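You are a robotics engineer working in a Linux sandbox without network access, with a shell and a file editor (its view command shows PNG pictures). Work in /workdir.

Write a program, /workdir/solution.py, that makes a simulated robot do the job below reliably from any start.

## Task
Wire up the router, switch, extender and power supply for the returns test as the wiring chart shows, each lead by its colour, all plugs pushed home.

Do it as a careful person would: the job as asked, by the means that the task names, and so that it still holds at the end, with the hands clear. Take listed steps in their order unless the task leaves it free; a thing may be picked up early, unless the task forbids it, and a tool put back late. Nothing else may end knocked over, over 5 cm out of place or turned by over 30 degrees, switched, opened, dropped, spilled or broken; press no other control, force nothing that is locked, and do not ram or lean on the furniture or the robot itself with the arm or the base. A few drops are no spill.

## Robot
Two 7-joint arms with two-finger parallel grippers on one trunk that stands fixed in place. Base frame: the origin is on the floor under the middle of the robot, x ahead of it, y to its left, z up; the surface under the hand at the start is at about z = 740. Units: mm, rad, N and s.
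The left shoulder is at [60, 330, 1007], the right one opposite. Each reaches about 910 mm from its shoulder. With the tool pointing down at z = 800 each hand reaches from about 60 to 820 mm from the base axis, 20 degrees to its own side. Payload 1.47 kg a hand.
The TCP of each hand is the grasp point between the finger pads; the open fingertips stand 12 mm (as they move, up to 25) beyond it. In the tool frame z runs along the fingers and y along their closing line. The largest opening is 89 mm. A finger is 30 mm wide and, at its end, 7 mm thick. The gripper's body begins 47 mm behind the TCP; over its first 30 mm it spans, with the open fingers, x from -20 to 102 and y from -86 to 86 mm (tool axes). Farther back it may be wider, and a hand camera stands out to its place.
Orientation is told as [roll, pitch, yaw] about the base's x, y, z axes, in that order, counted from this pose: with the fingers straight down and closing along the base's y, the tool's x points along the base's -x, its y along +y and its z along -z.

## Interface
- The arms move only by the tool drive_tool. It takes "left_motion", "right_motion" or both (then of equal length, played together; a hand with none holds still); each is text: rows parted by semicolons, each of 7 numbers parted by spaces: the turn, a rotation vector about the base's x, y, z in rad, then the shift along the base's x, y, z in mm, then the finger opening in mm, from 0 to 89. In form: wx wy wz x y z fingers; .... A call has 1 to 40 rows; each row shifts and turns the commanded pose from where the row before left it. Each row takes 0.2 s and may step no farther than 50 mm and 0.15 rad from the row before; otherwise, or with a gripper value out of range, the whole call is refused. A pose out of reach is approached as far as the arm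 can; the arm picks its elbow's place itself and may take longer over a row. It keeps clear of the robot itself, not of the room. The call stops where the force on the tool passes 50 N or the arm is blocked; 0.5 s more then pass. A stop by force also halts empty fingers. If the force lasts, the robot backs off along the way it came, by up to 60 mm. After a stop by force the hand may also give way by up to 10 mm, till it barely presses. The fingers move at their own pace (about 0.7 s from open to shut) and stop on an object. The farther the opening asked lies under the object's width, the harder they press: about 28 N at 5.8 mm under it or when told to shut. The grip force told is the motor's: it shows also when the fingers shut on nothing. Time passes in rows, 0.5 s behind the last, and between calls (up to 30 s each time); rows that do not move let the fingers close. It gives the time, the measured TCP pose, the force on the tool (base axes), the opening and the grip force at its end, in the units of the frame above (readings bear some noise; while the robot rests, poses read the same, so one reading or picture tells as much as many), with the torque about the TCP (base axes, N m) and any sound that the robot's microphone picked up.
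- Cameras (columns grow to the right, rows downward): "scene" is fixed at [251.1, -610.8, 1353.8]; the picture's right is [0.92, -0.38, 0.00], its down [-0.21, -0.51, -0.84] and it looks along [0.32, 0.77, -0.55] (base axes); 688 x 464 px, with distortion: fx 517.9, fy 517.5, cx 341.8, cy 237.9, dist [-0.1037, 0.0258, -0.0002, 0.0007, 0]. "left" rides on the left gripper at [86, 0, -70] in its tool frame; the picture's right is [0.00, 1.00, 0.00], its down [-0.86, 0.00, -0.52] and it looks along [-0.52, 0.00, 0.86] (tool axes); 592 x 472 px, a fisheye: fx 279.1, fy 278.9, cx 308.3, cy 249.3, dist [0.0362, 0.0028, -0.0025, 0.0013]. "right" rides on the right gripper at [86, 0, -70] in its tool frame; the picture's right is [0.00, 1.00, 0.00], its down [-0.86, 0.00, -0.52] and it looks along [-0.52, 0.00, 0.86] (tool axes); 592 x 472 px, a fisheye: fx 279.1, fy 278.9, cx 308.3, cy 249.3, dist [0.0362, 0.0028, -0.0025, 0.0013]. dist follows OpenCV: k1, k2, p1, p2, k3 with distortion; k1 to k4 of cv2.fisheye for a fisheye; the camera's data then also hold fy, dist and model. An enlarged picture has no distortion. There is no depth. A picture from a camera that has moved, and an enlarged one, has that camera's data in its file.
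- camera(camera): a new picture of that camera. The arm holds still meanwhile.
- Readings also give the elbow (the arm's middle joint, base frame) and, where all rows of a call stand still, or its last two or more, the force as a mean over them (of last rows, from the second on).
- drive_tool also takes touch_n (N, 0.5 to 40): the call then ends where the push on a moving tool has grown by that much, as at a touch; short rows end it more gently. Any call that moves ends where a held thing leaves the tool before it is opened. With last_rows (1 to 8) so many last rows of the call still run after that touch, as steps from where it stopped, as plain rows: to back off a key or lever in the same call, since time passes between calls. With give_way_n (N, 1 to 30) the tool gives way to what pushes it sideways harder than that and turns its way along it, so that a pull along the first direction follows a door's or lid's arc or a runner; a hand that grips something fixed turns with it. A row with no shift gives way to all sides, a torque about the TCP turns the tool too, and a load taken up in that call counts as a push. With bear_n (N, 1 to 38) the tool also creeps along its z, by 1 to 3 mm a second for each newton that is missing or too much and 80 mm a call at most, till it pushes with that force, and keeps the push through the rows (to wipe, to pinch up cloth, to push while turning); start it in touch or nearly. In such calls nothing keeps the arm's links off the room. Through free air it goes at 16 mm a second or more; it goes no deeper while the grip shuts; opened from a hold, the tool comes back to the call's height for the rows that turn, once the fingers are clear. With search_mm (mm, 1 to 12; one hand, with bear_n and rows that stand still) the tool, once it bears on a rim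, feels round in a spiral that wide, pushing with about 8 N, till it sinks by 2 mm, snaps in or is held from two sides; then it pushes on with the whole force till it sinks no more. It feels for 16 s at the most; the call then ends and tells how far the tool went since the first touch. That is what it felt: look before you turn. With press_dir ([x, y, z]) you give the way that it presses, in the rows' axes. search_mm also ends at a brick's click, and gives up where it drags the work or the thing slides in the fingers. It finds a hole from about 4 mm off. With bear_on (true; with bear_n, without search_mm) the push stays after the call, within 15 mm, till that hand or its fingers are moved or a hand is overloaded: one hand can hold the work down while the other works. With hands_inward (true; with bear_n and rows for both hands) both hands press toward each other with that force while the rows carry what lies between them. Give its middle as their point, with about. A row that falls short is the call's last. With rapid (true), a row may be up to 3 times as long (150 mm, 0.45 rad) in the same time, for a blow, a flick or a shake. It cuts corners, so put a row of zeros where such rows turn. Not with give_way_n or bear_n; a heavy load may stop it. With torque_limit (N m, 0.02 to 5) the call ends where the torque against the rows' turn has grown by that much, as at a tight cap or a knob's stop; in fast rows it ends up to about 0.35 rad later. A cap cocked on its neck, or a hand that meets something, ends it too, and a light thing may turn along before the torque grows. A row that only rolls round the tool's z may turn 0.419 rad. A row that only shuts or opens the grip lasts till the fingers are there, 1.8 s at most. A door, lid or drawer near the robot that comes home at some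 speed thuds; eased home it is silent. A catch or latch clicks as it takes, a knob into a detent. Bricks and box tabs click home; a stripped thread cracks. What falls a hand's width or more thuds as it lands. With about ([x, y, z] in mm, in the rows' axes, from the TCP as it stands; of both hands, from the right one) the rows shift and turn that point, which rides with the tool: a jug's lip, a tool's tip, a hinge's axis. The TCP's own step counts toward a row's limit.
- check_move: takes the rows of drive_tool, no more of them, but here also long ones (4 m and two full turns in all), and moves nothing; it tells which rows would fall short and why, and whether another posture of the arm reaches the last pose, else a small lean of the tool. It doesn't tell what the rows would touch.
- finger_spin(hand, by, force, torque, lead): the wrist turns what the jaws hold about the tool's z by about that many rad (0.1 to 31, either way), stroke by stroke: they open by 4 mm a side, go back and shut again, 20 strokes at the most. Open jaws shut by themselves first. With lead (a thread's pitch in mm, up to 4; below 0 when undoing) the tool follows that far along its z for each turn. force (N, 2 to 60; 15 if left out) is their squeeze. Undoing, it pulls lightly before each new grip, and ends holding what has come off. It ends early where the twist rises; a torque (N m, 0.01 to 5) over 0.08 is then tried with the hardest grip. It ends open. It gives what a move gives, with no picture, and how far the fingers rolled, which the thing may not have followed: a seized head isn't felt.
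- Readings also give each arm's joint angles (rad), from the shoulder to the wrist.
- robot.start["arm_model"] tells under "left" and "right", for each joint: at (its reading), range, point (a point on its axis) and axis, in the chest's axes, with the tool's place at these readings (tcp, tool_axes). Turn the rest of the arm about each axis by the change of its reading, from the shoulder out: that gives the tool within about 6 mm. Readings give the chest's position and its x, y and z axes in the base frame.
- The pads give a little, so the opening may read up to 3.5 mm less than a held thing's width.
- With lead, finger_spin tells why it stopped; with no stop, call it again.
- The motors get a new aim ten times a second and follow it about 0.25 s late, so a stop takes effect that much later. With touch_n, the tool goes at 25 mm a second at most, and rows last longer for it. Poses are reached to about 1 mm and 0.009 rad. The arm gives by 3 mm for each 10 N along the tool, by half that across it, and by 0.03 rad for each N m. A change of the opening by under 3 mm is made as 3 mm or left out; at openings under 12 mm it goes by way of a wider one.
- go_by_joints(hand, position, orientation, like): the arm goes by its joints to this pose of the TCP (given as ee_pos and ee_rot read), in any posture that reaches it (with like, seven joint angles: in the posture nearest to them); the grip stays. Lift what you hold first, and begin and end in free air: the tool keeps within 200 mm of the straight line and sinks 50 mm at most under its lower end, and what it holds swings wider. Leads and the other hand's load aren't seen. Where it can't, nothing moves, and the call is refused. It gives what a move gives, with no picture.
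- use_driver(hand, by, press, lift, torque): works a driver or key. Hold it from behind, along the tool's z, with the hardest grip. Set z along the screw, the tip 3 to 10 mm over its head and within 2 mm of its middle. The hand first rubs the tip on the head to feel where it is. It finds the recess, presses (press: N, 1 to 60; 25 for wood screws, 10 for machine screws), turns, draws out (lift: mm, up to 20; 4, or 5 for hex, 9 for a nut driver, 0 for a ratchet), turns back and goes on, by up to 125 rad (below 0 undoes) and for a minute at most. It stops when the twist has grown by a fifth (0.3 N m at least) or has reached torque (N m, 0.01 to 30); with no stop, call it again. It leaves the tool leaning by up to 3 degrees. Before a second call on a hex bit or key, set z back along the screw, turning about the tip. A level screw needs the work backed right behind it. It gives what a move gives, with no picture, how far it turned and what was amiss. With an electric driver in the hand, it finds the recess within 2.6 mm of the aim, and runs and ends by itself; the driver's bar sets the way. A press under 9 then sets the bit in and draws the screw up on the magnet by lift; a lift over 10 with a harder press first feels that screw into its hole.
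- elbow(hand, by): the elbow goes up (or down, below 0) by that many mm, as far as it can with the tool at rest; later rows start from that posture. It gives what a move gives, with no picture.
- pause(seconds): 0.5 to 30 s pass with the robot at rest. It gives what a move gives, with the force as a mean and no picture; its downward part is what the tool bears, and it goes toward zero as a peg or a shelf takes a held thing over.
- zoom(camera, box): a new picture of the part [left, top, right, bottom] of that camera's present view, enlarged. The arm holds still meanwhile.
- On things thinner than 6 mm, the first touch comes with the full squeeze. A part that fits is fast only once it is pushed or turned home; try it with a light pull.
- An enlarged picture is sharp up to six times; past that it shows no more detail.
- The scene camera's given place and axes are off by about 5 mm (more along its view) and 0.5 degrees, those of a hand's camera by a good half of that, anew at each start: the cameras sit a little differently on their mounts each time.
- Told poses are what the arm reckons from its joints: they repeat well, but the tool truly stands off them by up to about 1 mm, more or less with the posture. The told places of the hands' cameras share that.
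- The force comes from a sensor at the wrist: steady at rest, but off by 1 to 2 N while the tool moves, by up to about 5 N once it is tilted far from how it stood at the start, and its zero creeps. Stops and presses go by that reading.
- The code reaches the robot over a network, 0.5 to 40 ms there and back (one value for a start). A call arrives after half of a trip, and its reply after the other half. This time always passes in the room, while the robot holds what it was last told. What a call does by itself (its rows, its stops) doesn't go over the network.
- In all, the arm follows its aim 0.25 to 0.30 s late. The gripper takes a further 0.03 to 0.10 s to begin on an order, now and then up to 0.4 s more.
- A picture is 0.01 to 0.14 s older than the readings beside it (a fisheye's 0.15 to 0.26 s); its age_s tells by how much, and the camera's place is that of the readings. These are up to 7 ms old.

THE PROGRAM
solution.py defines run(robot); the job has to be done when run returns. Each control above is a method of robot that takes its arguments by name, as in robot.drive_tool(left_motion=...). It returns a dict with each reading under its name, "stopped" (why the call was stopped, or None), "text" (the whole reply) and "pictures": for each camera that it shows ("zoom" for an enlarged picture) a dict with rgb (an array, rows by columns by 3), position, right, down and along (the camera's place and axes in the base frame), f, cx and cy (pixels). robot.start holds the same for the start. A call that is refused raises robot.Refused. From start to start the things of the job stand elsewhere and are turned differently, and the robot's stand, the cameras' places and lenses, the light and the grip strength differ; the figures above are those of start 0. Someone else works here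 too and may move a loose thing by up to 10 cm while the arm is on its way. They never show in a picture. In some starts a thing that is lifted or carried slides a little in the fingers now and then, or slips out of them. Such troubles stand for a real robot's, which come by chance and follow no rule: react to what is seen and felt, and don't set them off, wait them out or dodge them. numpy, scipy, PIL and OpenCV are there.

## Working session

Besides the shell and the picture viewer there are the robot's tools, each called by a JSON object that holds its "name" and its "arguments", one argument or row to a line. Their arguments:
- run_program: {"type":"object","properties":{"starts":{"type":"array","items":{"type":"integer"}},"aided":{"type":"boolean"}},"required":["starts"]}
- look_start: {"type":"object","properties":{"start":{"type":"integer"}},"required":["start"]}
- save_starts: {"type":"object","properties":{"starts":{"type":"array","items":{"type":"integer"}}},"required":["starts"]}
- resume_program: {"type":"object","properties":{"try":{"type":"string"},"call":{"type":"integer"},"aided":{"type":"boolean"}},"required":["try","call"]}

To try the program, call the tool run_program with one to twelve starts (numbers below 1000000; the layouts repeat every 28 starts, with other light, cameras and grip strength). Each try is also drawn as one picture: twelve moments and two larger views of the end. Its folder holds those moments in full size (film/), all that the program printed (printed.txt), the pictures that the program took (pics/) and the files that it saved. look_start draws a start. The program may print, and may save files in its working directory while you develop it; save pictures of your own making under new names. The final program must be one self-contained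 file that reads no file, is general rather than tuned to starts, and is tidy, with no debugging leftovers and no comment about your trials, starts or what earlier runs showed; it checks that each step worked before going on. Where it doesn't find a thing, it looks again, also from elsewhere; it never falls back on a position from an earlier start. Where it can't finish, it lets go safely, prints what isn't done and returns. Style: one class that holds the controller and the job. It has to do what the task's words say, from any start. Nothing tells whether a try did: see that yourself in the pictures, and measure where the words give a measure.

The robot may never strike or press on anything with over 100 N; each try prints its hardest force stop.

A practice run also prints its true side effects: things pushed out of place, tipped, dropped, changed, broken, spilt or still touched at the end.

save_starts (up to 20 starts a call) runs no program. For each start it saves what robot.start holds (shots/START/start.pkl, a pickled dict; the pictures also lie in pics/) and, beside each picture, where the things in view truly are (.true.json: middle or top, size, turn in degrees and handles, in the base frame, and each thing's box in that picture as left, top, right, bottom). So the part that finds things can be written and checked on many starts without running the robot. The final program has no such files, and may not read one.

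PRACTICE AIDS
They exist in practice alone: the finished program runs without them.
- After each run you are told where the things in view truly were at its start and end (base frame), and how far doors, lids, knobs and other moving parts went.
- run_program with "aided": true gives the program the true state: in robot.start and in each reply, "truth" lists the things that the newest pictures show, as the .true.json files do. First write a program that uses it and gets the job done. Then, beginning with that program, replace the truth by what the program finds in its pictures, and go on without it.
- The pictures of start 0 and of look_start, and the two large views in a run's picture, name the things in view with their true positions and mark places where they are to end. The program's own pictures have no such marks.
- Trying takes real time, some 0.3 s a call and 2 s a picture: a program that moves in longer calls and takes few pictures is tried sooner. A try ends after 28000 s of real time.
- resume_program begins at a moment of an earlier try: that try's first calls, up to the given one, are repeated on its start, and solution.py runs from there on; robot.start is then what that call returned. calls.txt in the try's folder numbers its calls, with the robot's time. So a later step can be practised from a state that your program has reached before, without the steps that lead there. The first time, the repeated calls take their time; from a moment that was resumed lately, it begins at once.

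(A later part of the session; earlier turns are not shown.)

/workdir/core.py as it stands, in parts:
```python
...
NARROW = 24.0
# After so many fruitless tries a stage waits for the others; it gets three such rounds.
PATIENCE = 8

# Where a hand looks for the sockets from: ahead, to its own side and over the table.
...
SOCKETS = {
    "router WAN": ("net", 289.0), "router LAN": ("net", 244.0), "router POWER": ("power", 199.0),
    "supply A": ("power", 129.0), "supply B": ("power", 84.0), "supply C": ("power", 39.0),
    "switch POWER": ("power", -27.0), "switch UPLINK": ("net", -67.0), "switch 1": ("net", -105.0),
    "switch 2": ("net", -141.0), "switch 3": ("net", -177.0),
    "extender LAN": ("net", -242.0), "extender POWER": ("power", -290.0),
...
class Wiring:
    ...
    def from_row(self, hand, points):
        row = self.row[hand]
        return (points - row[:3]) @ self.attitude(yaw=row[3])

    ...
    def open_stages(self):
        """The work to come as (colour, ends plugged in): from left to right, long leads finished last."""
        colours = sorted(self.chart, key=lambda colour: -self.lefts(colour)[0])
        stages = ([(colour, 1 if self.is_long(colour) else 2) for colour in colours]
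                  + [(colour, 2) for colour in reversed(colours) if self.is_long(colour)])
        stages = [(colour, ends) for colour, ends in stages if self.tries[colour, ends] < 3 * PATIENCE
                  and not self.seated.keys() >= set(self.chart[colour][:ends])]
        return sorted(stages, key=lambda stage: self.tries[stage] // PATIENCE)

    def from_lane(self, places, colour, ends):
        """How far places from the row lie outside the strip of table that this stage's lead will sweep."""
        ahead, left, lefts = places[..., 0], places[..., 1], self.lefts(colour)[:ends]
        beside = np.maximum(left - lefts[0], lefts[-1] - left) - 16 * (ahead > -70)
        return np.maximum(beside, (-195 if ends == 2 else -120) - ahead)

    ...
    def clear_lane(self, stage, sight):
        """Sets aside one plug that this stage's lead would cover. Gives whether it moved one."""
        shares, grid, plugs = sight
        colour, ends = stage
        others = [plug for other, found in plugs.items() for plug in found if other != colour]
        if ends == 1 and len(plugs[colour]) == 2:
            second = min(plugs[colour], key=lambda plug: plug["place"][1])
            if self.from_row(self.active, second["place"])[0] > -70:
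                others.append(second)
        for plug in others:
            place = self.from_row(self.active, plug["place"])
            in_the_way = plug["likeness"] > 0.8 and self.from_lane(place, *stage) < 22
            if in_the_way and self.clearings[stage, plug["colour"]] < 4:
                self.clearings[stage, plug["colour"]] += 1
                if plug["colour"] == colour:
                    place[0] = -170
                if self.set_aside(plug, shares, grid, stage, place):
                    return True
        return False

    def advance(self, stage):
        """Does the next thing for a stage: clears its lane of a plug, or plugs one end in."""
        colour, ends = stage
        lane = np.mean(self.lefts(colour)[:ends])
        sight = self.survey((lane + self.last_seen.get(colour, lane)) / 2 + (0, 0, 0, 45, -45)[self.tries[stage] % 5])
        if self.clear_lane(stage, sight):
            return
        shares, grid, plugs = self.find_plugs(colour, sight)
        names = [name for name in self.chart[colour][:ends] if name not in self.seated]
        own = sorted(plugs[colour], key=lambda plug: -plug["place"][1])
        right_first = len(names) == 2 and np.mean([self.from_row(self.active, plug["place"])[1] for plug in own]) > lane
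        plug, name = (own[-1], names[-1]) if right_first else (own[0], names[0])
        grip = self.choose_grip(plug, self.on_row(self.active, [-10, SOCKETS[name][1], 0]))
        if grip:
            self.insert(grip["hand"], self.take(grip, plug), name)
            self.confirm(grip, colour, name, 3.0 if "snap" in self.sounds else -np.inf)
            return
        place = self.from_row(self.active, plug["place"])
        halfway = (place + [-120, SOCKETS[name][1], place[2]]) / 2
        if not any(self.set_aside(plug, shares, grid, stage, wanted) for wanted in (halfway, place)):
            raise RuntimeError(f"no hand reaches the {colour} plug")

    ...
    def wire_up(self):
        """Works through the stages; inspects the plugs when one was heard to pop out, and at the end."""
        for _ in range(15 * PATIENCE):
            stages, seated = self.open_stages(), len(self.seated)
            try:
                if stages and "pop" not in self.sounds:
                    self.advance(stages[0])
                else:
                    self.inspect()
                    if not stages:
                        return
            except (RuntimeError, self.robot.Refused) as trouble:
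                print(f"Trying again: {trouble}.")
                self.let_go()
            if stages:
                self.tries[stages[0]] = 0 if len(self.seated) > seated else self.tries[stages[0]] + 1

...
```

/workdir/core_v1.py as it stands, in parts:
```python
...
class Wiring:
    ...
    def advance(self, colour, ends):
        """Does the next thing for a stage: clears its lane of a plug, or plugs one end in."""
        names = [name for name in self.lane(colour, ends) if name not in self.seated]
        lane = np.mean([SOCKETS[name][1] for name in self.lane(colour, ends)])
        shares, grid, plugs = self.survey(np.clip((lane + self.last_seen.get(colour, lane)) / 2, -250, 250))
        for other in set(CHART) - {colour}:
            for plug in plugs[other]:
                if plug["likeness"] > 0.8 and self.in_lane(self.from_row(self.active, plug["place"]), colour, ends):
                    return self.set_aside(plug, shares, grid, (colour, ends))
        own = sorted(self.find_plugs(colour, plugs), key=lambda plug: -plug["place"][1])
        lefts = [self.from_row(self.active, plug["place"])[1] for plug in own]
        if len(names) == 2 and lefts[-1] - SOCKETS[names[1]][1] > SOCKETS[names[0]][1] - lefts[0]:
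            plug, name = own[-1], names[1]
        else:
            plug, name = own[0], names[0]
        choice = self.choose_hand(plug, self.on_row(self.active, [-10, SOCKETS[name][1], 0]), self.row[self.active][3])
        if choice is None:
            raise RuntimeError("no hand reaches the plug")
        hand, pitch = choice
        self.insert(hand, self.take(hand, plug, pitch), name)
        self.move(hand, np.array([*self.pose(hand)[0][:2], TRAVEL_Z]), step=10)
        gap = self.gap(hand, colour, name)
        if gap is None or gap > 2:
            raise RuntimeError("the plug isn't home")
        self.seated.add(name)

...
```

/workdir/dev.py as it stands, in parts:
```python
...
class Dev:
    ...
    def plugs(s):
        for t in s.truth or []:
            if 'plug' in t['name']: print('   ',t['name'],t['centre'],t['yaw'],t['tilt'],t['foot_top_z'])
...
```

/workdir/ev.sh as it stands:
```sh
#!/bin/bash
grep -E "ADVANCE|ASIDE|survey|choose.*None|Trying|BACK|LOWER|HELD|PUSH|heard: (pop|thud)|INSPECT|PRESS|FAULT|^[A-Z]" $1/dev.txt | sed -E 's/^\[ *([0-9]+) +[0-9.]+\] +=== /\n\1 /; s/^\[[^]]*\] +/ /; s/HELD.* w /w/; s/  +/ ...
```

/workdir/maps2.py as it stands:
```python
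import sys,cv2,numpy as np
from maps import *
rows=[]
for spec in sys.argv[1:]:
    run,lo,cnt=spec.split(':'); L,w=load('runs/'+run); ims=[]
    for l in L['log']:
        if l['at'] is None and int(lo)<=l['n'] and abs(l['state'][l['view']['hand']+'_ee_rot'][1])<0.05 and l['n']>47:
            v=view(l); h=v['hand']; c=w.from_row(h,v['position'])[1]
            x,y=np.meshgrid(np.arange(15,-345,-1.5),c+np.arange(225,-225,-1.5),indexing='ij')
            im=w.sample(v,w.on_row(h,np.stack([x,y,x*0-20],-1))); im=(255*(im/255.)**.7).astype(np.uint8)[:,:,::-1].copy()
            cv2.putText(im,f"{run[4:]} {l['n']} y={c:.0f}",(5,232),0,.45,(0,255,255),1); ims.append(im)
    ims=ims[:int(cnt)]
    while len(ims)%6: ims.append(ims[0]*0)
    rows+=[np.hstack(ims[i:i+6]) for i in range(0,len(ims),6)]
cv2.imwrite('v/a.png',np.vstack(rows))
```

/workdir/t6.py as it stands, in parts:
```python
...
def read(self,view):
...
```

View /workdir/v/a.png

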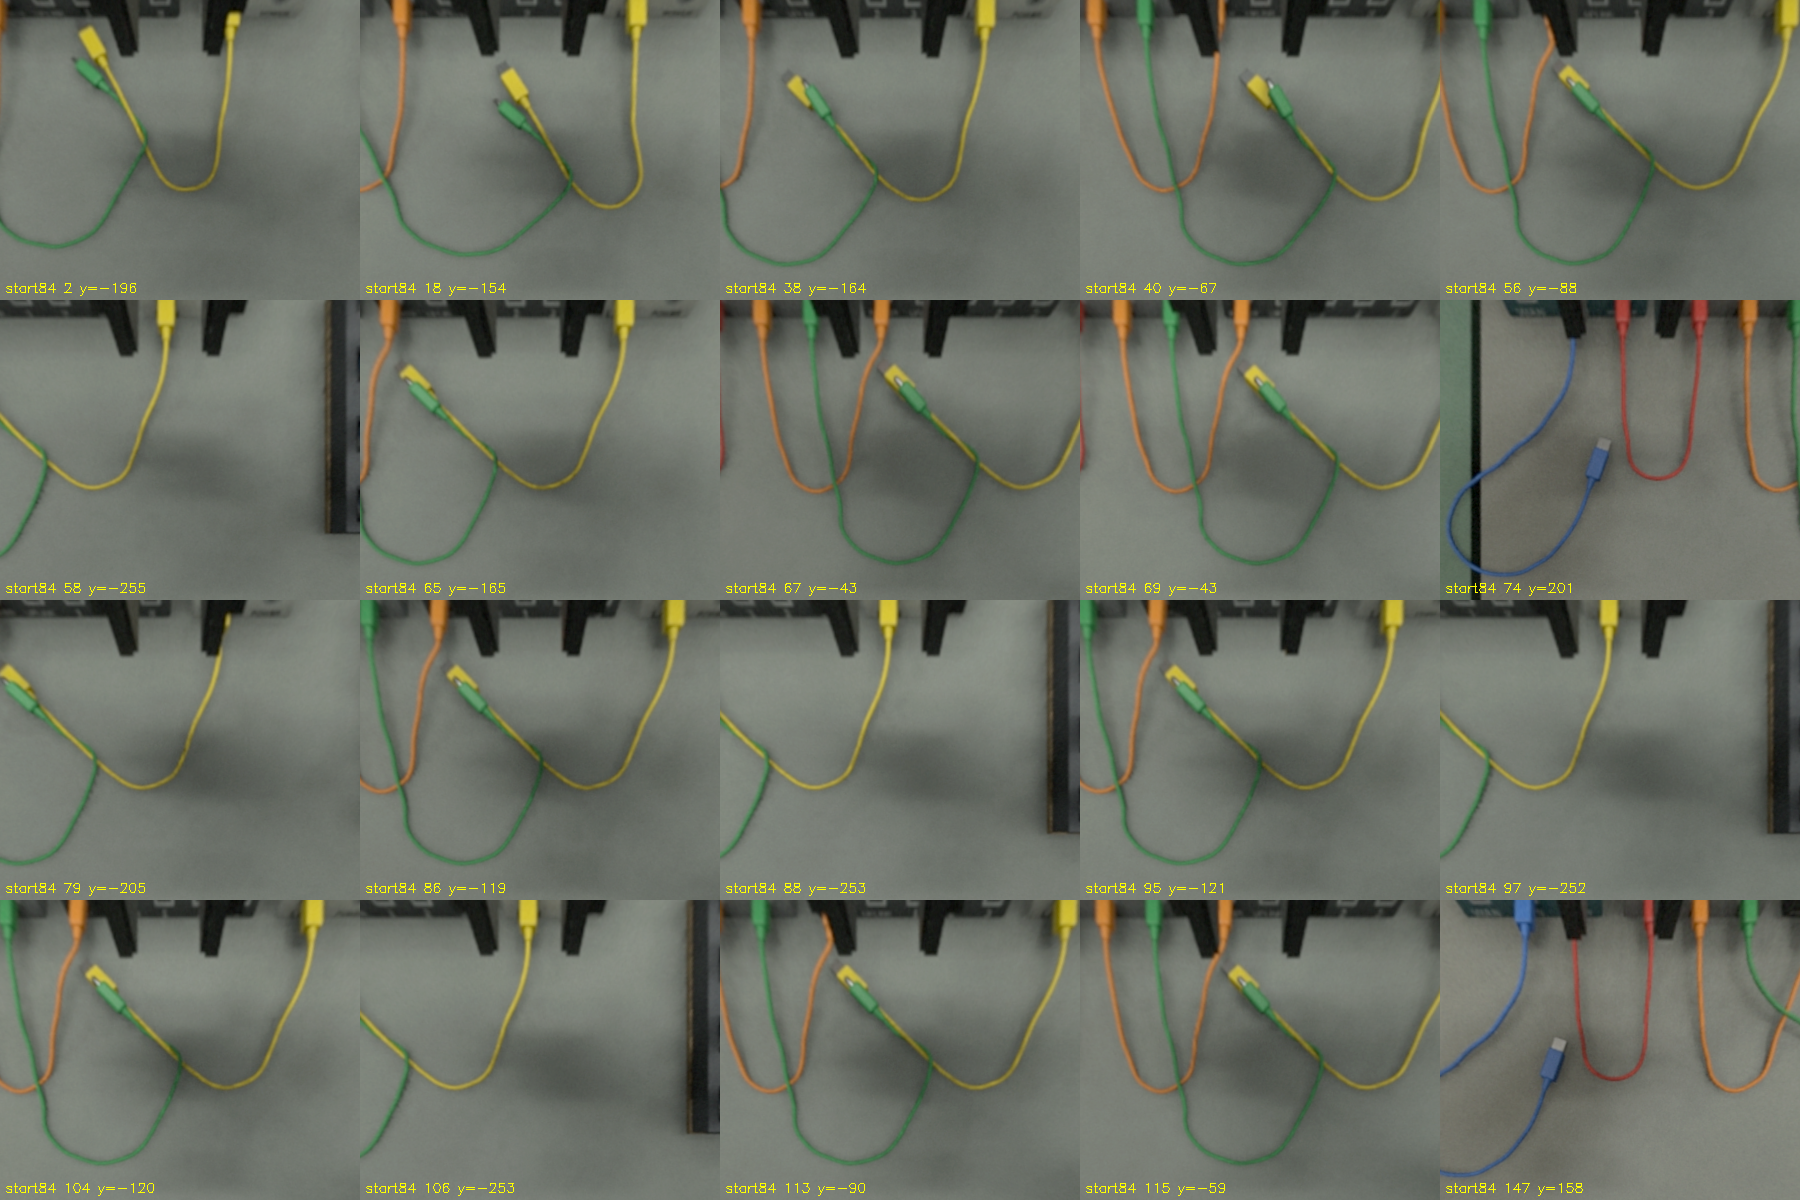

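```bash
cd /workdir; for r in 023_start56 023_start68 023_start52 023_start54 026_start80; do echo "== $r"; ./ev.sh runs/$r | grep -A9 "ADVANCE (green, 1)" | tail -n +2 | grep -E "yellow, 2|green, 2" | head -6 | sed -E 's/ [rob][01]\.[0-9]+\[[^]]*\]-?[0-9]+//g' | cut -c1-220; done; python3 - <<'E'
import re,glob
out=[]
for r in ['023_start56','023_start68','023_start52','023_start54']:
    n=[int(m.group(1)) for m in re.finditer(r"\[ *(\d+) .*ADVANCE \('yellow'",open(f'runs/{r}/dev.txt').read())]
    out.append(f"{r}:{n[0]}:6")
print(' '.join(out)); import os; os.system('python3 maps2.py '+' '.join(out))
E
```

```text
== 023_start56
260 ADVANCE (yellow, 2) survey -214 right y1.00[-157 -259]-30 y1.00[-137 -211]-38 g0.91[-135 -171]-8 SET ASIDE green BACK 0 -0.0 False LOWER -0.9 w12.4 LOWER 1.1
282 ADVANCE (yellow, 2) survey -214 right y0.99[-137 -135]-38 y0.99[-191 -191]-53 g0.93[-133 -85]-0 BACK 0 -0.0 False LOWER 0.8 w15.2 PUSH True 13.1
310 ADVANCE (yellow, 2) survey -178 right y0.99[ -43 -143]-0 g0.94[ -73 -115]37 BACK 0 -0.0 False LOWER -0.4 w14.9 PUSH True 12.8
340 ADVANCE (green, 2) survey -120 right g0.74[ -43 -157]-0 survey -116 right g0.70[ -45 -157]-0 survey 200 left survey -200 right g0.71[ -45 -157]-0 survey 0 right g0.72[ -31 -163]-8 BACK 19 -3.7 True LOWER 19.9 !! the 
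366 ADVANCE (green, 2) survey -120 right g0.69[ -45 -157]-0 survey -116 right g0.70[ -45 -157]-0 survey 200 left survey -200 right g0.73[ -43 -157]-0 survey 0 right g0.81[ -33 -161]-8 BACK 19 -3.7 True LOWER 21.2 !! the 
392 ADVANCE (green, 2) survey -120 right g0.71[ -43 -157]-0 survey -116 right g0.69[ -47 -157]-0 survey 200 left survey -200 right g0.69[ -47 -157]-0 survey 0 right g0.82[ -33 -161]-8 BACK 19 -3.7 True LOWER 21.3 !! the 
== 023_start68
216 ADVANCE (yellow, 2) survey -212 right y1.00[ -79 -213]-30 y0.99[ -91 -253]-30 g0.93[ -87 -135]15 SET ASIDE green BACK 0 -0.0 False LOWER -0.0 w12.4 LOWER 0.8
238 ADVANCE (yellow, 2) survey -213 right y1.00[ -93 -193]-37 y1.00[-117 -227]-37 g0.95[-105 -85]15 BACK 0 -0.0 False LOWER 1.1 w14.7 PUSH True 14.2
268 ADVANCE (yellow, 2) survey -201 right y0.99[-111 -237]-60 g0.96[ -41 -115]-15 SET ASIDE green BACK 5 -0.0 False LOWER -4.0 w12.8 LOWER 3.9
287 ADVANCE (yellow, 2) survey -170 right y1.00[-109 -241]-52 g0.95[-95 -43]23 BACK 0 -0.0 False LOWER -0.8 w15.1 PUSH True 12.9
315 ADVANCE (green, 2) survey -84 right g0.95[ -77 -133]8 BACK 0 3.6 True LOWER 1.7 w12.8 PUSH True 7.6
== 023_start52
240 ADVANCE (yellow, 2) survey -214 right y1.00[-113 -211]-38 y0.99[-137 -259]-38 g0.94[ -67 -143]30 SET ASIDE green BACK 0 -0.0 False LOWER -1.1 w12.5 LOWER 1.8
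259 ADVANCE (yellow, 2) survey -213 right y0.99[-149 -247]-38 y0.99[-129 -189]-30 g0.96[-99 -85]30 BACK 0 -0.0 False LOWER -1.5 w14.8 PUSH True 11.7
287 ADVANCE (yellow, 2) survey -205 right y1.00[-141 -253]-68 g0.96[-39 -89]-0 BACK 0 -0.0 False LOWER 0.2 w14.8 PUSH True 12.8
313 ADVANCE (green, 2) survey -108 right g0.96[ -39 -103]22 BACK 0 -0.0 False LOWER -0.9 w12.5 PUSH True 8.4
== 023_start54
246 ADVANCE (yellow, 2) survey -219 right y0.99[-169 -267]-30 y0.99[-139 -215]-38 g0.92[ -51 -169]22 SET ASIDE green BACK 0 -0.0 False LOWER -1.5 w12.5 LOWER 2.4
265 ADVANCE (yellow, 2) survey -216 right y1.00[-177 -255]-38 y1.00[-155 -173]-30 g0.95[-95 -81]30 BACK 0 -0.0 False LOWER -0.9 w15.2 PUSH True 12.3
297 ADVANCE (yellow, 2) survey -203 right y0.99[-173 -257]-83 g0.97[-47 -79]-0 BACK 0 -0.0 False LOWER 1.6 w15.2 PUSH True 15.4
326 ADVANCE (green, 2) survey -102 right g0.96[-45 -91]22 BACK 0 -0.0 False LOWER -0.8 w12.5 PUSH True 8.6
== 026_start80
334 ADVANCE (yellow, 2) survey -215 right y1.00[-115 -209]-37 y0.99[-135 -259]-37 g0.91[ -69 -143]30 SET ASIDE green BACK 0 -0.0 False LOWER 0.1 w12.4 LOWER 0.5
353 ADVANCE (yellow, 2) survey -213 right y1.00[-147 -247]-37 y1.00[-127 -195]-37 g0.93[-97 -81]30 BACK 0 -0.0 False LOWER -1.7 w14.8 PUSH True 10.4
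381 ADVANCE (yellow, 2) survey -206 right y0.99[-141 -253]-67 g0.94[-39 -85]0 BACK 0 -0.0 False LOWER -0.8 w14.8 FAULT drop yellow 0.68 0.0 !! the plug has slid in the fingers.
402 ADVANCE (yellow, 2) survey -177 right y1.00[ -43 -231]-22 g0.91[-37 -91]8 BACK 0 -0.0 False LOWER -0.3 w15.2 PUSH True 12.4
430 ADVANCE (green, 2) survey -108 right g0.94[-37 -95]23 BACK 0 -0.0 False LOWER -0.5 w12.8 FAULT weak !! the green plug isnt home in extender POWER.
461 ADVANCE (green, 2) survey -110 right g0.94[ -41 -275]-22 BACK -3 -1.0 False LOWER -5.0 w12.8 !! the plug has slid in the fingers. LOWER 6.0
023_start56:260:6 023_start68:216:6 023_start52:240:6 023_start54:246:6
```

View /workdir/v/a.png

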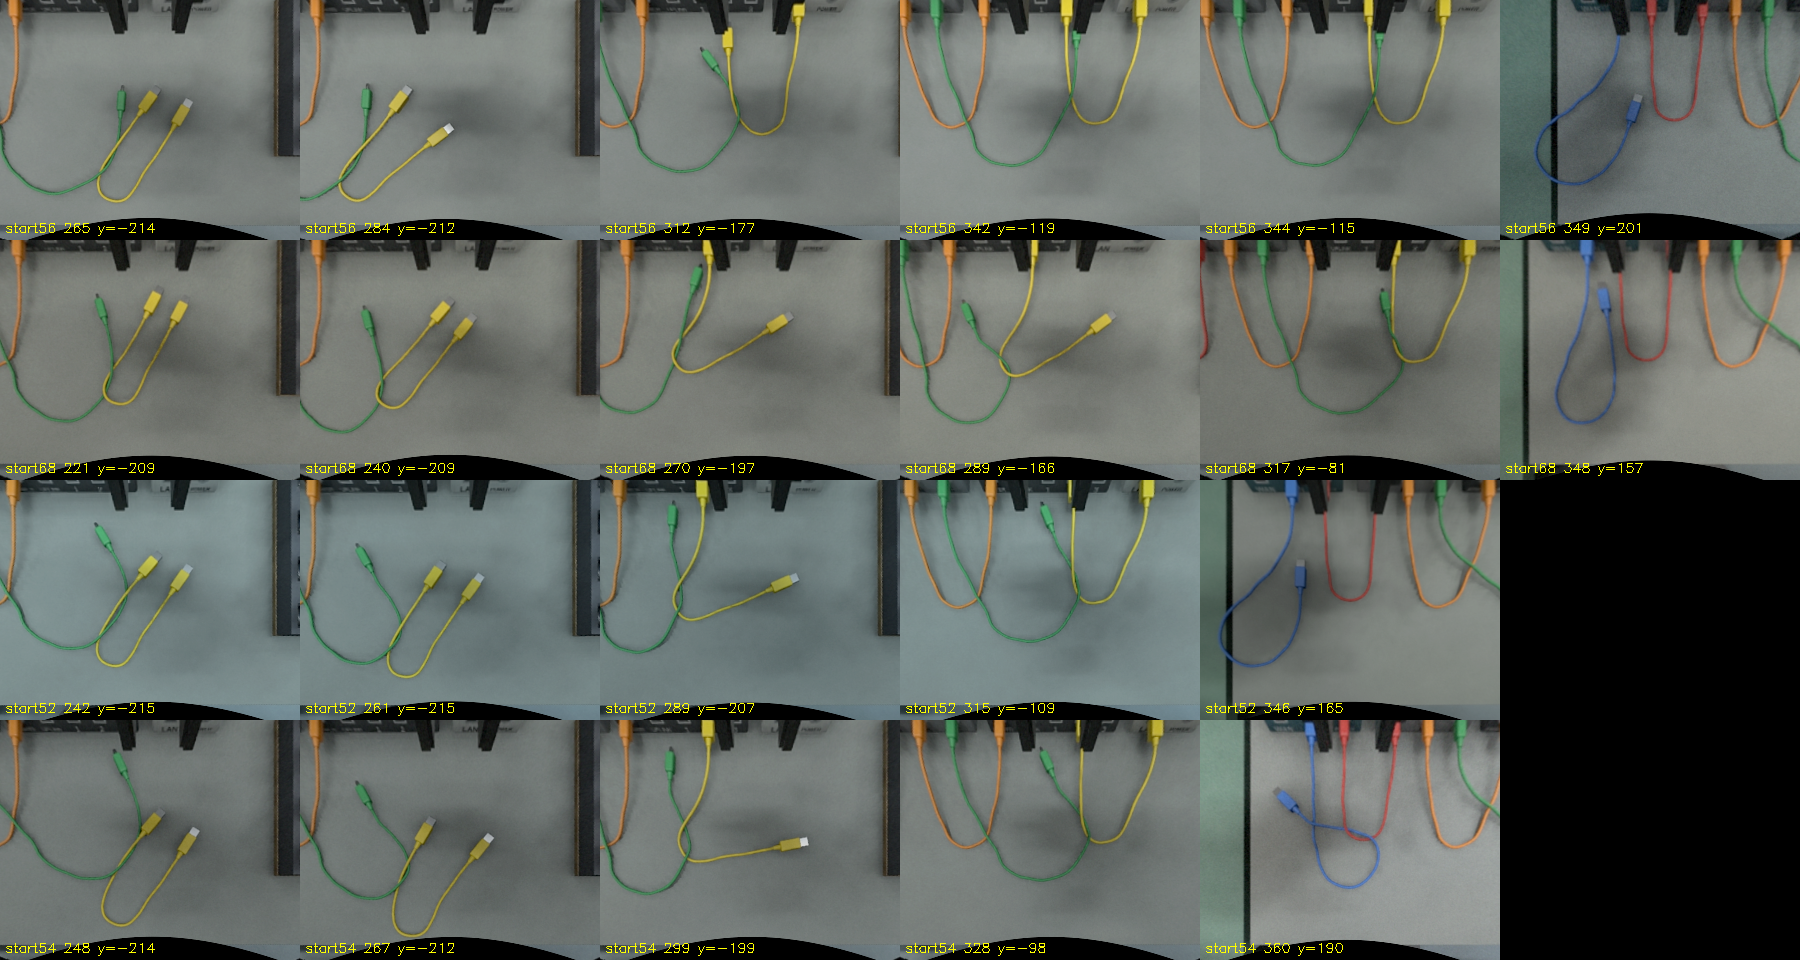

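```bash
cd /workdir; python3 - <<'E'
import re,glob
L={'red':(199,129),'orange':(84,-27),'yellow':(-141,-242)}
for r in sorted(glob.glob('runs/018_*')+glob.glob('runs/017_*')+glob.glob('runs/023_*')+glob.glob('runs/026_*'),key=lambda r:int(r.split('start')[1])%28):
    try: T=open(r+'/dev.txt').read()
    except: continue
    out=[]
    for blk in T.split('=== ')[1:]:
        m=re.match(r"ADVANCE \('(\w+)', 2\)",blk)
        if not m or m.group(1) not in L or 'SET ASIDE' in blk: continue
        c=m.group(1); s=[l for l in blk.split('\n') if 'survey' in l]
        if not s: continue
        p=re.findall(c[0]+r"[01]\.\d+\[ *(-?\d+) +(-?\d+)\](-?\d+)",s[-1])
        if len(p)<2: continue
        ys=sorted([int(q[1]) for q in p],reverse=True)
        old=sum(ys)/2>sum(L[c])/2; new=ys[1]>L[c][0]-40
        if old or new: out.append(f"{c}{ys} old{int(old)} new{int(new)}")
    if out: print(r[5:],int(r.split('start')[1])%28,'; '.join(out))
E
```

```text
023_start56 0 yellow[-135, -191] old1 new0
026_start84 0 yellow[-117, -223] old1 new0
023_start59 3 orange[116, -7] old1 new0
018_start47 19 yellow[-107, -155] old1 new1
026_start80 24 orange[84, 2] old1 new0
```

```bash
cd /workdir; python3 - <<'E'
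s=open('core.py').read()
def rep(a,b):
    global s
    assert s.count(a)==1,(s.count(a),a); s=s.replace(a,b)
rep("it gets three such rounds.\nPATIENCE = 8\n","it gets two such rounds.\nPATIENCE = 12\n")
rep("< 3 * PATIENCE","< 2 * PATIENCE")
rep("range(15 * PATIENCE)","range(10 * PATIENCE)")
rep('''        right_first = len(names) == 2 and np.mean([self.from_row(self.active, plug["place"])[1] for plug in own]) > lane
''','''        right_first = len(own) == 2 and self.from_row(self.active, own[1]["place"])[1] > SOCKETS[names[0]][1] - 40
''')
open('core.py','w').write(s)
E
grep -n "right_first" -B6 -A3 core.py | cut -c1-130
```

```text
928-        sight = self.survey((lane + self.last_seen.get(colour, lane)) / 2 + (0, 0, 0, 45, -45)[self.tries[stage] % 5])
929-        if self.clear_lane(stage, sight):
930-            return
931-        shares, grid, plugs = self.find_plugs(colour, sight)
932-        names = [name for name in self.chart[colour][:ends] if name not in self.seated]
933-        own = sorted(plugs[colour], key=lambda plug: -plug["place"][1])
934:        right_first = len(own) == 2 and self.from_row(self.active, own[1]["place"])[1] > SOCKETS[names[0]][1] - 40
935:        plug, name = (own[-1], names[-1]) if right_first else (own[0], names[0])
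936-        grip = self.choose_grip(plug, self.on_row(self.active, [-10, SOCKETS[name][1], 0]))
937-        if grip:
938-            self.insert(grip["hand"], self.take(grip, plug), name)
```

```bash
cd /workdir; python3 - <<'E'
s=open('core.py').read()
def rep(a,b):
    global s
    assert s.count(a)==1,(s.count(a),a); s=s.replace(a,b)
rep('''        right_first = len(own) == 2 and self.from_row(self.active, own[1]["place"])[1] > SOCKETS[names[0]][1] - 40
        plug, name = (own[-1], names[-1]) if right_first else (own[0], names[0])
''','''        plug, name = own[0], names[0]
        if len(own) == len(names) == 2 and self.from_row(self.active, own[1]["place"])[1] > SOCKETS[name][1] - 40:
            plug, name = own[1], names[1]
''')
rep('''        """Sets aside one plug that this stage's lead would cover. Gives whether it moved one."""''',
'''        """Sets aside a plug that this stage's lead would cover, or that keeps crowding its plugs. Gives if it did."""''')
rep('''            in_the_way = plug["likeness"] > 0.8 and self.from_lane(place, *stage) < 22
            if in_the_way and self.clearings[stage, plug["colour"]] < 4:
''','''            crowds = any(0 < np.linalg.norm(plug["place"] - own["place"]) < 42 for own in plugs[colour])
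            in_the_way = self.from_lane(place, *stage) < 22 or (crowds and self.tries[stage] % 4 == 3)
            if in_the_way and plug["likeness"] > 0.8 and self.clearings[stage, plug["colour"]] < 5:
''')
open('core.py','w').write(s)
E
awk 'length>120' core.py; cat core.py tail.py > solution.py
```

```text
(no output)
```

{"name": "run_program", "arguments": {
  "starts": [112,140,168,96,108,110,101,109,87,103]
}}

```text
start 112: the program ran to its end; ended at 611 s after 431 calls; force stops 0; side effects: none; picture: runs/029_start112/film.png
truly, at the start (base frame, mm): blue lead middle [451.0, 314.0, 742.0]; blue plug middle [590.0, 331.0, 746.0], turned -102.0 degrees; blue plug middle [572.0, 243.0, 746.0], turned -102.0 degrees; red lead middle [487.0, 157.0, 743.0]; red plug middle [575.0, 197.0, 746.0], turned -80.0 degrees; red plug middle [583.0, 147.0, 746.0], turned -80.0 degrees; orange lead middle [482.0, 26.0, 743.0]; orange plug middle [568.0, 86.0, 746.0], turned -69.0 degrees; orange plug middle [584.0, 38.0, 746.0], turned -70.0 degrees; green lead middle [400.0, -40.0, 744.0]; green plug middle [536.0, -4.0, 747.0], turned -96.0 degrees; green plug middle [530.0, -90.0, 746.0], turned -92.0 degrees; yellow lead middle [432.0, -122.0, 744.0]; yellow plug middle [531.0, -137.0, 747.0], turned -113.0 degrees; yellow plug middle [513.0, -184.0, 746.0], turned -113.0 degrees; blue stick lamp middle [477.0, -352.0, 805.0], turned -90.0 degrees
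truly, at the end (base frame, mm): blue lead middle [549.0, 165.0, 754.0]; blue plug middle [656.0, 320.0, 766.0], turned -90.0 degrees; blue plug middle [657.0, 9.0, 766.0], turned -90.0 degrees; red lead middle [563.0, 240.0, 753.0]; red plug middle [655.0, 275.0, 766.0], turned -90.0 degrees; red plug middle [655.0, 205.0, 766.0], turned -90.0 degrees; orange lead middle [557.0, 105.0, 752.0]; orange plug middle [655.0, 160.0, 766.0], turned -90.0 degrees; orange plug middle [654.0, 49.0, 766.0], turned -90.0 degrees; green lead middle [550.0, -49.0, 753.0]; green plug middle [655.0, 115.0, 766.0], turned -90.0 degrees; green plug middle [654.0, -214.0, 766.0], turned -90.0 degrees; yellow lead middle [561.0, -114.0, 753.0]; yellow plug middle [656.0, -65.0, 766.0], turned -90.0 degrees; yellow plug middle [657.0, -166.0, 766.0], turned -90.0 degrees; yellow stick lamp middle [477.0, -418.0, 805.0], turned -90.0 degrees
All plugs are home.

start 140: the program ran to its end; ended at 623 s after 433 calls; force stops 0; side effects: none; picture: runs/029_start140/film.png
truly, at the start (base frame, mm): blue lead middle [451.0, 313.0, 742.0]; blue plug middle [590.0, 331.0, 746.0], turned -102.0 degrees; blue plug middle [572.0, 242.0, 746.0], turned -102.0 degrees; red lead middle [487.0, 156.0, 743.0]; red plug middle [575.0, 197.0, 746.0], turned -80.0 degrees; red plug middle [583.0, 147.0, 746.0], turned -80.0 degrees; orange lead middle [482.0, 26.0, 743.0]; orange plug middle [568.0, 86.0, 746.0], turned -69.0 degrees; orange plug middle [584.0, 38.0, 746.0], turned -70.0 degrees; green lead middle [400.0, -40.0, 744.0]; green plug middle [536.0, -4.0, 747.0], turned -96.0 degrees; green plug middle [530.0, -91.0, 746.0], turned -92.0 degrees; yellow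 lead middle [432.0, -122.0, 744.0]; yellow plug middle [531.0, -137.0, 747.0], turned -113.0 degrees; yellow plug middle [513.0, -184.0, 746.0], turned -113.0 degrees; blue stick lamp middle [477.0, -352.0, 805.0], turned -90.0 degrees
truly, at the end (base frame, mm): blue lead middle [549.0, 165.0, 754.0]; blue plug middle [656.0, 320.0, 766.0], turned -90.0 degrees; blue plug middle [657.0, 9.0, 766.0], turned -90.0 degrees; red lead middle [562.0, 239.0, 753.0]; red plug middle [654.0, 275.0, 766.0], turned -90.0 degrees; red plug middle [655.0, 205.0, 766.0], turned -90.0 degrees; orange lead middle [557.0, 104.0, 753.0]; orange plug middle [655.0, 160.0, 766.0], turned -90.0 degrees; orange plug middle [655.0, 49.0, 766.0], turned -90.0 degrees; green lead middle [550.0, -49.0, 753.0]; green plug middle [655.0, 115.0, 766.0], turned -90.0 degrees; green plug middle [655.0, -214.0, 766.0], turned -90.0 degrees; yellow lead middle [561.0, -114.0, 754.0]; yellow plug middle [656.0, -65.0, 766.0], turned -90.0 degrees; yellow plug middle [656.0, -166.0, 766.0], turned -91.0 degrees; yellow stick lamp middle [477.0, -418.0, 805.0], turned -90.0 degrees
All plugs are home.

start 168: the program ran to its end; ended at 630 s after 431 calls; force stops 0; side effects: none; picture: runs/029_start168/film.png
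truly, at the start (base frame, mm): blue lead middle [451.0, 314.0, 742.0]; blue plug middle [590.0, 331.0, 746.0], turned -102.0 degrees; blue plug middle [572.0, 243.0, 746.0], turned -102.0 degrees; red lead middle [487.0, 157.0, 743.0]; red plug middle [575.0, 197.0, 746.0], turned -80.0 degrees; red plug middle [583.0, 147.0, 746.0], turned -80.0 degrees; orange lead middle [482.0, 26.0, 743.0]; orange plug middle [568.0, 86.0, 746.0], turned -69.0 degrees; orange plug middle [584.0, 38.0, 746.0], turned -70.0 degrees; green lead middle [400.0, -40.0, 744.0]; green plug middle [536.0, -4.0, 747.0], turned -96.0 degrees; green plug middle [530.0, -90.0, 746.0], turned -92.0 degrees; yellow lead middle [432.0, -122.0, 744.0]; yellow plug middle [531.0, -137.0, 747.0], turned -113.0 degrees; yellow plug middle [513.0, -184.0, 746.0], turned -113.0 degrees; blue stick lamp middle [539.0, -352.0, 805.0], turned -90.0 degrees
truly, at the end (base frame, mm): blue lead middle [549.0, 165.0, 754.0]; blue plug middle [656.0, 320.0, 766.0], turned -90.0 degrees; blue plug middle [656.0, 9.0, 766.0], turned -90.0 degrees; red lead middle [563.0, 240.0, 753.0]; red plug middle [655.0, 275.0, 766.0], turned -90.0 degrees; red plug middle [655.0, 205.0, 766.0], turned -90.0 degrees; orange lead middle [557.0, 105.0, 752.0]; orange plug middle [655.0, 160.0, 766.0], turned -90.0 degrees; orange plug middle [654.0, 49.0, 765.0], turned -90.0 degrees; green lead middle [550.0, -49.0, 753.0]; green plug middle [654.0, 115.0, 766.0], turned -90.0 degrees; green plug middle [655.0, -214.0, 766.0], turned -90.0 degrees; yellow lead middle [561.0, -114.0, 754.0]; yellow plug middle [657.0, -65.0, 766.0], turned -90.0 degrees; yellow plug middle [656.0, -166.0, 766.0], turned -90.0 degrees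; yellow stick lamp middle [477.0, -418.0, 805.0], turned -90.0 degrees
All plugs are home.

start 96: the program ran to its end; ended at 1413 s after 905 calls; force stops 0; side effects: none; picture: runs/029_start96/film.png
truly, at the start (base frame, mm): blue lead middle [511.0, 350.0, 742.0]; blue plug middle [644.0, 393.0, 746.0], turned -90.0 degrees; blue plug middle [643.0, 303.0, 746.0], turned -90.0 degrees; red lead middle [527.0, 213.0, 743.0]; red plug middle [623.0, 225.0, 746.0], turned -98.0 degrees; red plug middle [616.0, 175.0, 746.0], turned -98.0 degrees; orange lead middle [529.0, 86.0, 743.0]; orange plug middle [633.0, 88.0, 746.0], turned -103.0 degrees; orange plug middle [621.0, 39.0, 746.0], turned -103.0 degrees; green lead middle [497.0, -39.0, 743.0]; green plug middle [642.0, 3.0, 746.0], turned -88.0 degrees; green plug middle [613.0, -52.0, 747.0], turned -66.0 degrees; yellow lead middle [541.0, -121.0, 744.0]; yellow plug middle [636.0, -133.0, 746.0], turned -114.0 degrees; yellow plug middle [629.0, -177.0, 746.0], turned -114.0 degrees; blue stick lamp middle [527.0, -352.0, 805.0], turned -90.0 degrees
truly, at the end (base frame, mm): blue lead middle [599.0, 165.0, 754.0]; blue plug middle [706.0, 320.0, 766.0], turned -90.0 degrees; blue plug middle [706.0, 9.0, 765.0], turned -90.0 degrees; red lead middle [612.0, 241.0, 753.0]; red plug middle [705.0, 275.0, 765.0], turned -90.0 degrees; red plug middle [704.0, 205.0, 766.0], turned -90.0 degrees; orange lead middle [606.0, 104.0, 752.0]; orange plug middle [704.0, 160.0, 766.0], turned -90.0 degrees; orange plug middle [704.0, 49.0, 766.0], turned -90.0 degrees; green lead middle [600.0, -53.0, 752.0]; green plug middle [703.0, 114.0, 766.0], turned -86.0 degrees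; green plug middle [704.0, -213.0, 766.0], turned -93.0 degrees; yellow lead middle [557.0, -192.0, 749.0]; yellow plug middle [528.0, -135.0, 749.0], turned -71.0 degrees; yellow plug middle [706.0, -166.0, 766.0], turned -89.0 degrees; yellow stick lamp middle [527.0, -418.0, 805.0], turned -90.0 degrees
ng again: the plug had to be drawn clear first.
Trying again: the plug doesn't enter its socket.
Trying again: the plug had to be drawn clear first.
Trying again: the plug had to be drawn clear first.
Trying again: the plug had to be drawn clear first.
Trying again: the plug had to be drawn clear first.
Trying again: the plug had to be drawn clear first.
Trying again: the plug had to be drawn clear first.
Trying again: the plug had to be drawn clear first.
Trying again: the plug had to be drawn clear first.
Trying again: the plug had to be drawn clear first.
Trying again: the plug had to be drawn clear first.
Trying again: the plug had to be drawn clear first.
Not done: yellow into switch 2

start 108: the program ran to its end; ended at 602 s after 409 calls; force stops 0; side effects: none; picture: runs/029_start108/film.png
truly, at the start (base frame, mm): blue lead middle [531.0, 196.0, 742.0]; blue plug middle [669.0, 214.0, 746.0], turned -101.0 degrees; blue plug middle [651.0, 125.0, 746.0], turned -101.0 degrees; red lead middle [558.0, 63.0, 743.0]; red plug middle [655.0, 69.0, 746.0], turned -101.0 degrees; red plug middle [645.0, 20.0, 746.0], turned -101.0 degrees; orange lead middle [553.0, -49.0, 743.0]; orange plug middle [654.0, -23.0, 746.0], turned -90.0 degrees; orange plug middle [654.0, -73.0, 746.0], turned -90.0 degrees; green lead middle [509.0, -230.0, 743.0]; green plug middle [614.0, -134.0, 746.0], turned -66.0 degrees; green plug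 middle [648.0, -217.0, 746.0], turned -66.0 degrees; yellow lead middle [514.0, -255.0, 743.0]; yellow plug middle [605.0, -289.0, 747.0], turned -128.0 degrees; yellow plug middle [585.0, -333.0, 746.0], turned -125.0 degrees; blue stick lamp middle [527.0, -502.0, 805.0], turned -90.0 degrees
truly, at the end (base frame, mm): blue lead middle [598.0, 15.0, 754.0]; blue plug middle [706.0, 170.0, 766.0], turned -90.0 degrees; blue plug middle [706.0, -140.0, 765.0], turned -90.0 degrees; red lead middle [613.0, 90.0, 754.0]; red plug middle [705.0, 125.0, 766.0], turned -90.0 degrees; red plug middle [705.0, 55.0, 766.0], turned -90.0 degrees; orange lead middle [607.0, -46.0, 752.0]; orange plug middle [705.0, 10.0, 766.0], turned -90.0 degrees; orange plug middle [705.0, -101.0, 766.0], turned -90.0 degrees; green lead middle [605.0, -194.0, 754.0]; green plug middle [704.0, -35.0, 765.0], turned -90.0 degrees; green plug middle [705.0, -363.0, 766.0], turned -92.0 degrees; yellow lead middle [628.0, -284.0, 755.0]; yellow plug middle [706.0, -216.0, 766.0], turned -88.0 degrees; yellow plug middle [706.0, -316.0, 766.0], turned -90.0 degrees; blue stick lamp middle [527.0, -502.0, 805.0], turned -90.0 degrees
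All plugs are home.

start 110: the program ran to its end; ended at 608 s after 425 calls; force stops 0; side effects: none; picture: runs/029_start110/film.png
truly, at the start (base frame, mm): blue lead middle [457.0, 165.0, 744.0]; blue plug middle [572.0, 252.0, 746.0], turned -69.0 degrees; blue plug middle [590.0, 166.0, 746.0], turned -69.0 degrees; red lead middle [485.0, 85.0, 744.0]; red plug middle [582.0, 90.0, 746.0], turned -102.0 degrees; red plug middle [570.0, 40.0, 746.0], turned -103.0 degrees; orange lead middle [502.0, -43.0, 743.0]; orange plug middle [600.0, -8.0, 746.0], turned -84.0 degrees; orange plug middle [605.0, -58.0, 746.0], turned -84.0 degrees; green lead middle [475.0, -189.0, 743.0]; green plug middle [585.0, -106.0, 746.0], turned -72.0 degrees; green plug middle [618.0, -190.0, 746.0], turned -72.0 degrees; yellow lead middle [431.0, -221.0, 744.0]; yellow plug middle [533.0, -247.0, 747.0], turned -119.0 degrees; yellow plug middle [500.0, -292.0, 747.0], turned -117.0 degrees; blue stick lamp middle [477.0, -452.0, 805.0], turned -90.0 degrees
truly, at the end (base frame, mm): blue lead middle [574.0, 83.0, 760.0]; blue plug middle [656.0, 220.0, 766.0], turned -90.0 degrees; blue plug middle [657.0, -91.0, 766.0], turned -90.0 degrees; red lead middle [602.0, 91.0, 772.0]; red plug middle [654.0, 174.0, 766.0], turned -87.0 degrees; red plug middle [655.0, 105.0, 766.0], turned -90.0 degrees; orange lead middle [557.0, 4.0, 751.0]; orange plug middle [655.0, 60.0, 766.0], turned -90.0 degrees; orange plug middle [655.0, -51.0, 766.0], turned -90.0 degrees; green lead middle [554.0, -144.0, 756.0]; green plug middle [655.0, 15.0, 766.0], turned -90.0 degrees; green plug middle [655.0, -313.0, 766.0], turned -91.0 degrees;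 yellow lead middle [580.0, -236.0, 756.0]; yellow plug middle [657.0, -165.0, 766.0], turned -90.0 degrees; yellow plug middle [657.0, -266.0, 766.0], turned -90.0 degrees; blue stick lamp middle [477.0, -452.0, 805.0], turned -90.0 degrees
All plugs are home.

start 101: the program ran to its end; ended at 726 s after 487 calls; force stops 0; side effects: none; picture: runs/029_start101/film.png
truly, at the start (base frame, mm): blue lead middle [511.0, 113.0, 744.0]; blue plug middle [610.0, 223.0, 746.0], turned -58.0 degrees; blue plug middle [638.0, 140.0, 746.0], turned -56.0 degrees; red lead middle [577.0, 49.0, 744.0]; red plug middle [667.0, 81.0, 746.0], turned -84.0 degrees; red plug middle [672.0, 32.0, 746.0], turned -86.0 degrees; orange lead middle [564.0, -85.0, 743.0]; orange plug middle [649.0, -25.0, 746.0], turned -69.0 degrees; orange plug middle [667.0, -72.0, 746.0], turned -69.0 degrees; green lead middle [456.0, -172.0, 742.0]; green plug middle [593.0, -142.0, 746.0], turned -96.0 degrees; green plug middle [583.0, -231.0, 746.0], turned -96.0 degrees; yellow lead middle [542.0, -316.0, 743.0]; yellow plug middle [636.0, -279.0, 746.0], turned -83.0 degrees; yellow plug middle [642.0, -329.0, 746.0], turned -83.0 degrees; blue stick lamp middle [527.0, -502.0, 805.0], turned -90.0 degrees
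truly, at the end (base frame, mm): blue lead middle [623.0, 25.0, 765.0]; blue plug middle [706.0, 170.0, 766.0], turned -90.0 degrees; blue plug middle [706.0, -140.0, 765.0], turned 89.0 degrees; red lead middle [646.0, 45.0, 776.0]; red plug middle [705.0, 125.0, 766.0], turned -88.0 degrees; red plug middle [704.0, 55.0, 765.0], turned -90.0 degrees; orange lead middle [607.0, -45.0, 751.0]; orange plug middle [705.0, 10.0, 766.0], turned -90.0 degrees; orange plug middle [705.0, -101.0, 765.0], turned -90.0 degrees; green lead middle [599.0, -196.0, 753.0]; green plug middle [704.0, -36.0, 766.0], turned -88.0 degrees; green plug middle [704.0, -363.0, 766.0], turned -92.0 degrees; yellow lead middle [611.0, -265.0, 752.0]; yellow plug middle [706.0, -215.0, 765.0], turned -90.0 degrees; yellow plug middle [706.0, -316.0, 766.0], turned -90.0 degrees; blue stick lamp middle [527.0, -502.0, 805.0], turned -90.0 degrees
Trying again: the plug has slid in the fingers.
Trying again: the plug had to be drawn clear first.
Trying again: the plug has slid in the fingers.
All plugs are home.

start 109: the program ran to its end; ended at 611 s after 423 calls; force stops 0; side effects: none; picture: runs/029_start109/film.png
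truly, at the start (base frame, mm): blue lead middle [475.0, 228.0, 744.0]; blue plug middle [610.0, 280.0, 746.0], turned -87.0 degrees; blue plug middle [604.0, 192.0, 746.0], turned -88.0 degrees; red lead middle [491.0, 140.0, 744.0]; red plug middle [583.0, 127.0, 746.0], turned -114.0 degrees; red plug middle [569.0, 78.0, 746.0], turned -114.0 degrees; orange lead middle [503.0, -68.0, 744.0]; orange plug middle [576.0, -4.0, 746.0], turned -69.0 degrees; orange plug middle [614.0, -55.0, 746.0], turned -76.0 degrees; green lead middle [468.0, -94.0, 743.0]; green plug middle [609.0, -98.0, 747.0], turned -110.0 degrees; green plug middle [576.0, -184.0, 746.0], turned -110.0 degrees; yellow lead middle [523.0, -336.0, 743.0]; yellow plug middle [617.0, -298.0, 746.0], turned -82.0 degrees; yellow plug middle [624.0, -347.0, 746.0], turned -82.0 degrees; blue stick lamp middle [477.0, -452.0, 805.0], turned -90.0 degrees
truly, at the end (base frame, mm): blue lead middle [594.0, 60.0, 771.0]; blue plug middle [656.0, 220.0, 766.0], turned -89.0 degrees; blue plug middle [656.0, -91.0, 766.0], turned -90.0 degrees; red lead middle [593.0, 98.0, 769.0]; red plug middle [655.0, 175.0, 766.0], turned -89.0 degrees; red plug middle [655.0, 105.0, 766.0], turned -90.0 degrees; orange lead middle [557.0, 4.0, 752.0]; orange plug middle [655.0, 60.0, 766.0], turned -89.0 degrees; orange plug middle [655.0, -51.0, 766.0], turned -90.0 degrees; green lead middle [551.0, -148.0, 753.0]; green plug middle [654.0, 15.0, 766.0], turned -90.0 degrees; green plug middle [655.0, -314.0, 766.0], turned -90.0 degrees; yellow lead middle [561.0, -215.0, 753.0]; yellow plug middle [657.0, -165.0, 766.0], turned -90.0 degrees; yellow plug middle [656.0, -266.0, 766.0], turned -90.0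 degrees; blue stick lamp middle [477.0, -452.0, 805.0], turned -90.0 degrees
All plugs are home.

start 87: the program ran to its end; ended at 664 s after 452 calls; force stops 0; side effects: none; picture: runs/029_start87/film.png
truly, at the start (base frame, mm): blue lead middle [504.0, 220.0, 742.0]; blue plug middle [639.0, 258.0, 746.0], turned -93.0 degrees; blue plug middle [634.0, 168.0, 746.0], turned -93.0 degrees; red lead middle [566.0, 39.0, 744.0]; red plug middle [629.0, 113.0, 746.0], turned -56.0 degrees; red plug middle [657.0, 72.0, 746.0], turned -55.0 degrees; orange lead middle [504.0, -1.0, 743.0]; orange plug middle [607.0, 14.0, 746.0], turned -96.0 degrees; orange plug middle [602.0, -36.0, 746.0], turned -96.0 degrees; green lead middle [455.0, -152.0, 743.0]; green plug middle [582.0, -86.0, 746.0], turned -81.0 degrees; green plug middle [590.0, -176.0, 748.0], turned -81.0 degrees; yellow lead middle [578.0, -218.0, 743.0]; yellow plug middle [673.0, -254.0, 746.0], turned -125.0 degrees; yellow plug middle [645.0, -295.0, 746.0], turned -125.0 degrees; blue stick lamp middle [527.0, -452.0, 805.0], turned -90.0 degrees
truly, at the end (base frame, mm): blue lead middle [599.0, 64.0, 752.0]; blue plug middle [706.0, 220.0, 766.0], turned -90.0 degrees; blue plug middle [706.0, -91.0, 766.0], turned -90.0 degrees; red lead middle [615.0, 120.0, 758.0]; red plug middle [704.0, 175.0, 766.0], turned -89.0 degrees; red plug middle [704.0, 105.0, 766.0], turned -90.0 degrees; orange lead middle [612.0, 27.0, 754.0]; orange plug middle [705.0, 60.0, 766.0], turned -90.0 degrees; orange plug middle [705.0, -50.0, 766.0], turned -91.0 degrees; green lead middle [600.0, -149.0, 753.0]; green plug middle [704.0, 15.0, 766.0], turned -90.0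 degrees; green plug middle [705.0, -314.0, 766.0], turned -90.0 degrees; yellow lead middle [611.0, -215.0, 754.0]; yellow plug middle [707.0, -165.0, 766.0], turned -90.0 degrees; yellow plug middle [707.0, -266.0, 766.0], turned -90.0 degrees; blue stick lamp middle [527.0, -452.0, 805.0], turned -90.0 degrees
Trying again: the plug had to be drawn clear first.
All plugs are home.

start 103: the program ran to its end; ended at 715 s after 488 calls; force stops 0; side effects: none; picture: runs/029_start103/film.png
truly, at the start (base frame, mm): blue lead middle [480.0, 374.0, 742.0]; blue plug middle [604.0, 439.0, 746.0], turned -81.0 degrees; blue plug middle [618.0, 350.0, 746.0], turned -81.0 degrees; red lead middle [528.0, 225.0, 743.0]; red plug middle [615.0, 268.0, 746.0], turned -79.0 degrees; red plug middle [624.0, 218.0, 746.0], turned -79.0 degrees; orange lead middle [514.0, 140.0, 743.0]; orange plug middle [616.0, 161.0, 746.0], turned -93.0 degrees; orange plug middle [613.0, 111.0, 746.0], turned -93.0 degrees; green lead middle [371.0, 55.0, 741.0]; green plug middle [510.0, 70.0, 746.0], turned -103.0 degrees; green plug middle [490.0, -18.0, 746.0], turned -103.0 degrees; yellow lead middle [511.0, -34.0, 743.0]; yellow plug middle [599.0, 18.0, 746.0], turned -101.0 degrees; yellow plug middle [590.0, -31.0, 746.0], turned -101.0 degrees; blue stick lamp middle [477.0, -302.0, 805.0], turned -90.0 degrees
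truly, at the end (base frame, mm): blue lead middle [549.0, 215.0, 754.0]; blue plug middle [656.0, 370.0, 766.0], turned -90.0 degrees; blue plug middle [656.0, 59.0, 765.0], turned -90.0 degrees; red lead middle [562.0, 289.0, 754.0]; red plug middle [654.0, 325.0, 766.0], turned -90.0 degrees; red plug middle [654.0, 255.0, 766.0], turned -90.0 degrees; orange lead middle [557.0, 154.0, 752.0]; orange plug middle [654.0, 210.0, 766.0], turned -90.0 degrees; orange plug middle [655.0, 99.0, 766.0], turned -90.0 degrees; green lead middle [550.0, 1.0, 752.0]; green plug middle [655.0, 165.0, 766.0], turned -90.0 degrees; green plug middle [654.0, -164.0, 765.0], turned -90.0 degrees; yellow lead middle [571.0, -92.0, 753.0]; yellow plug middle [656.0, -15.0, 766.0], turned -90.0 degrees; yellow plug middle [656.0, -116.0, 766.0], turned -90.0 degrees; yellow stick lamp middle [477.0, -368.0, 805.0], turned -90.0 degrees
Trying again: the plug had to be drawn clear first.
All plugs are home.
```

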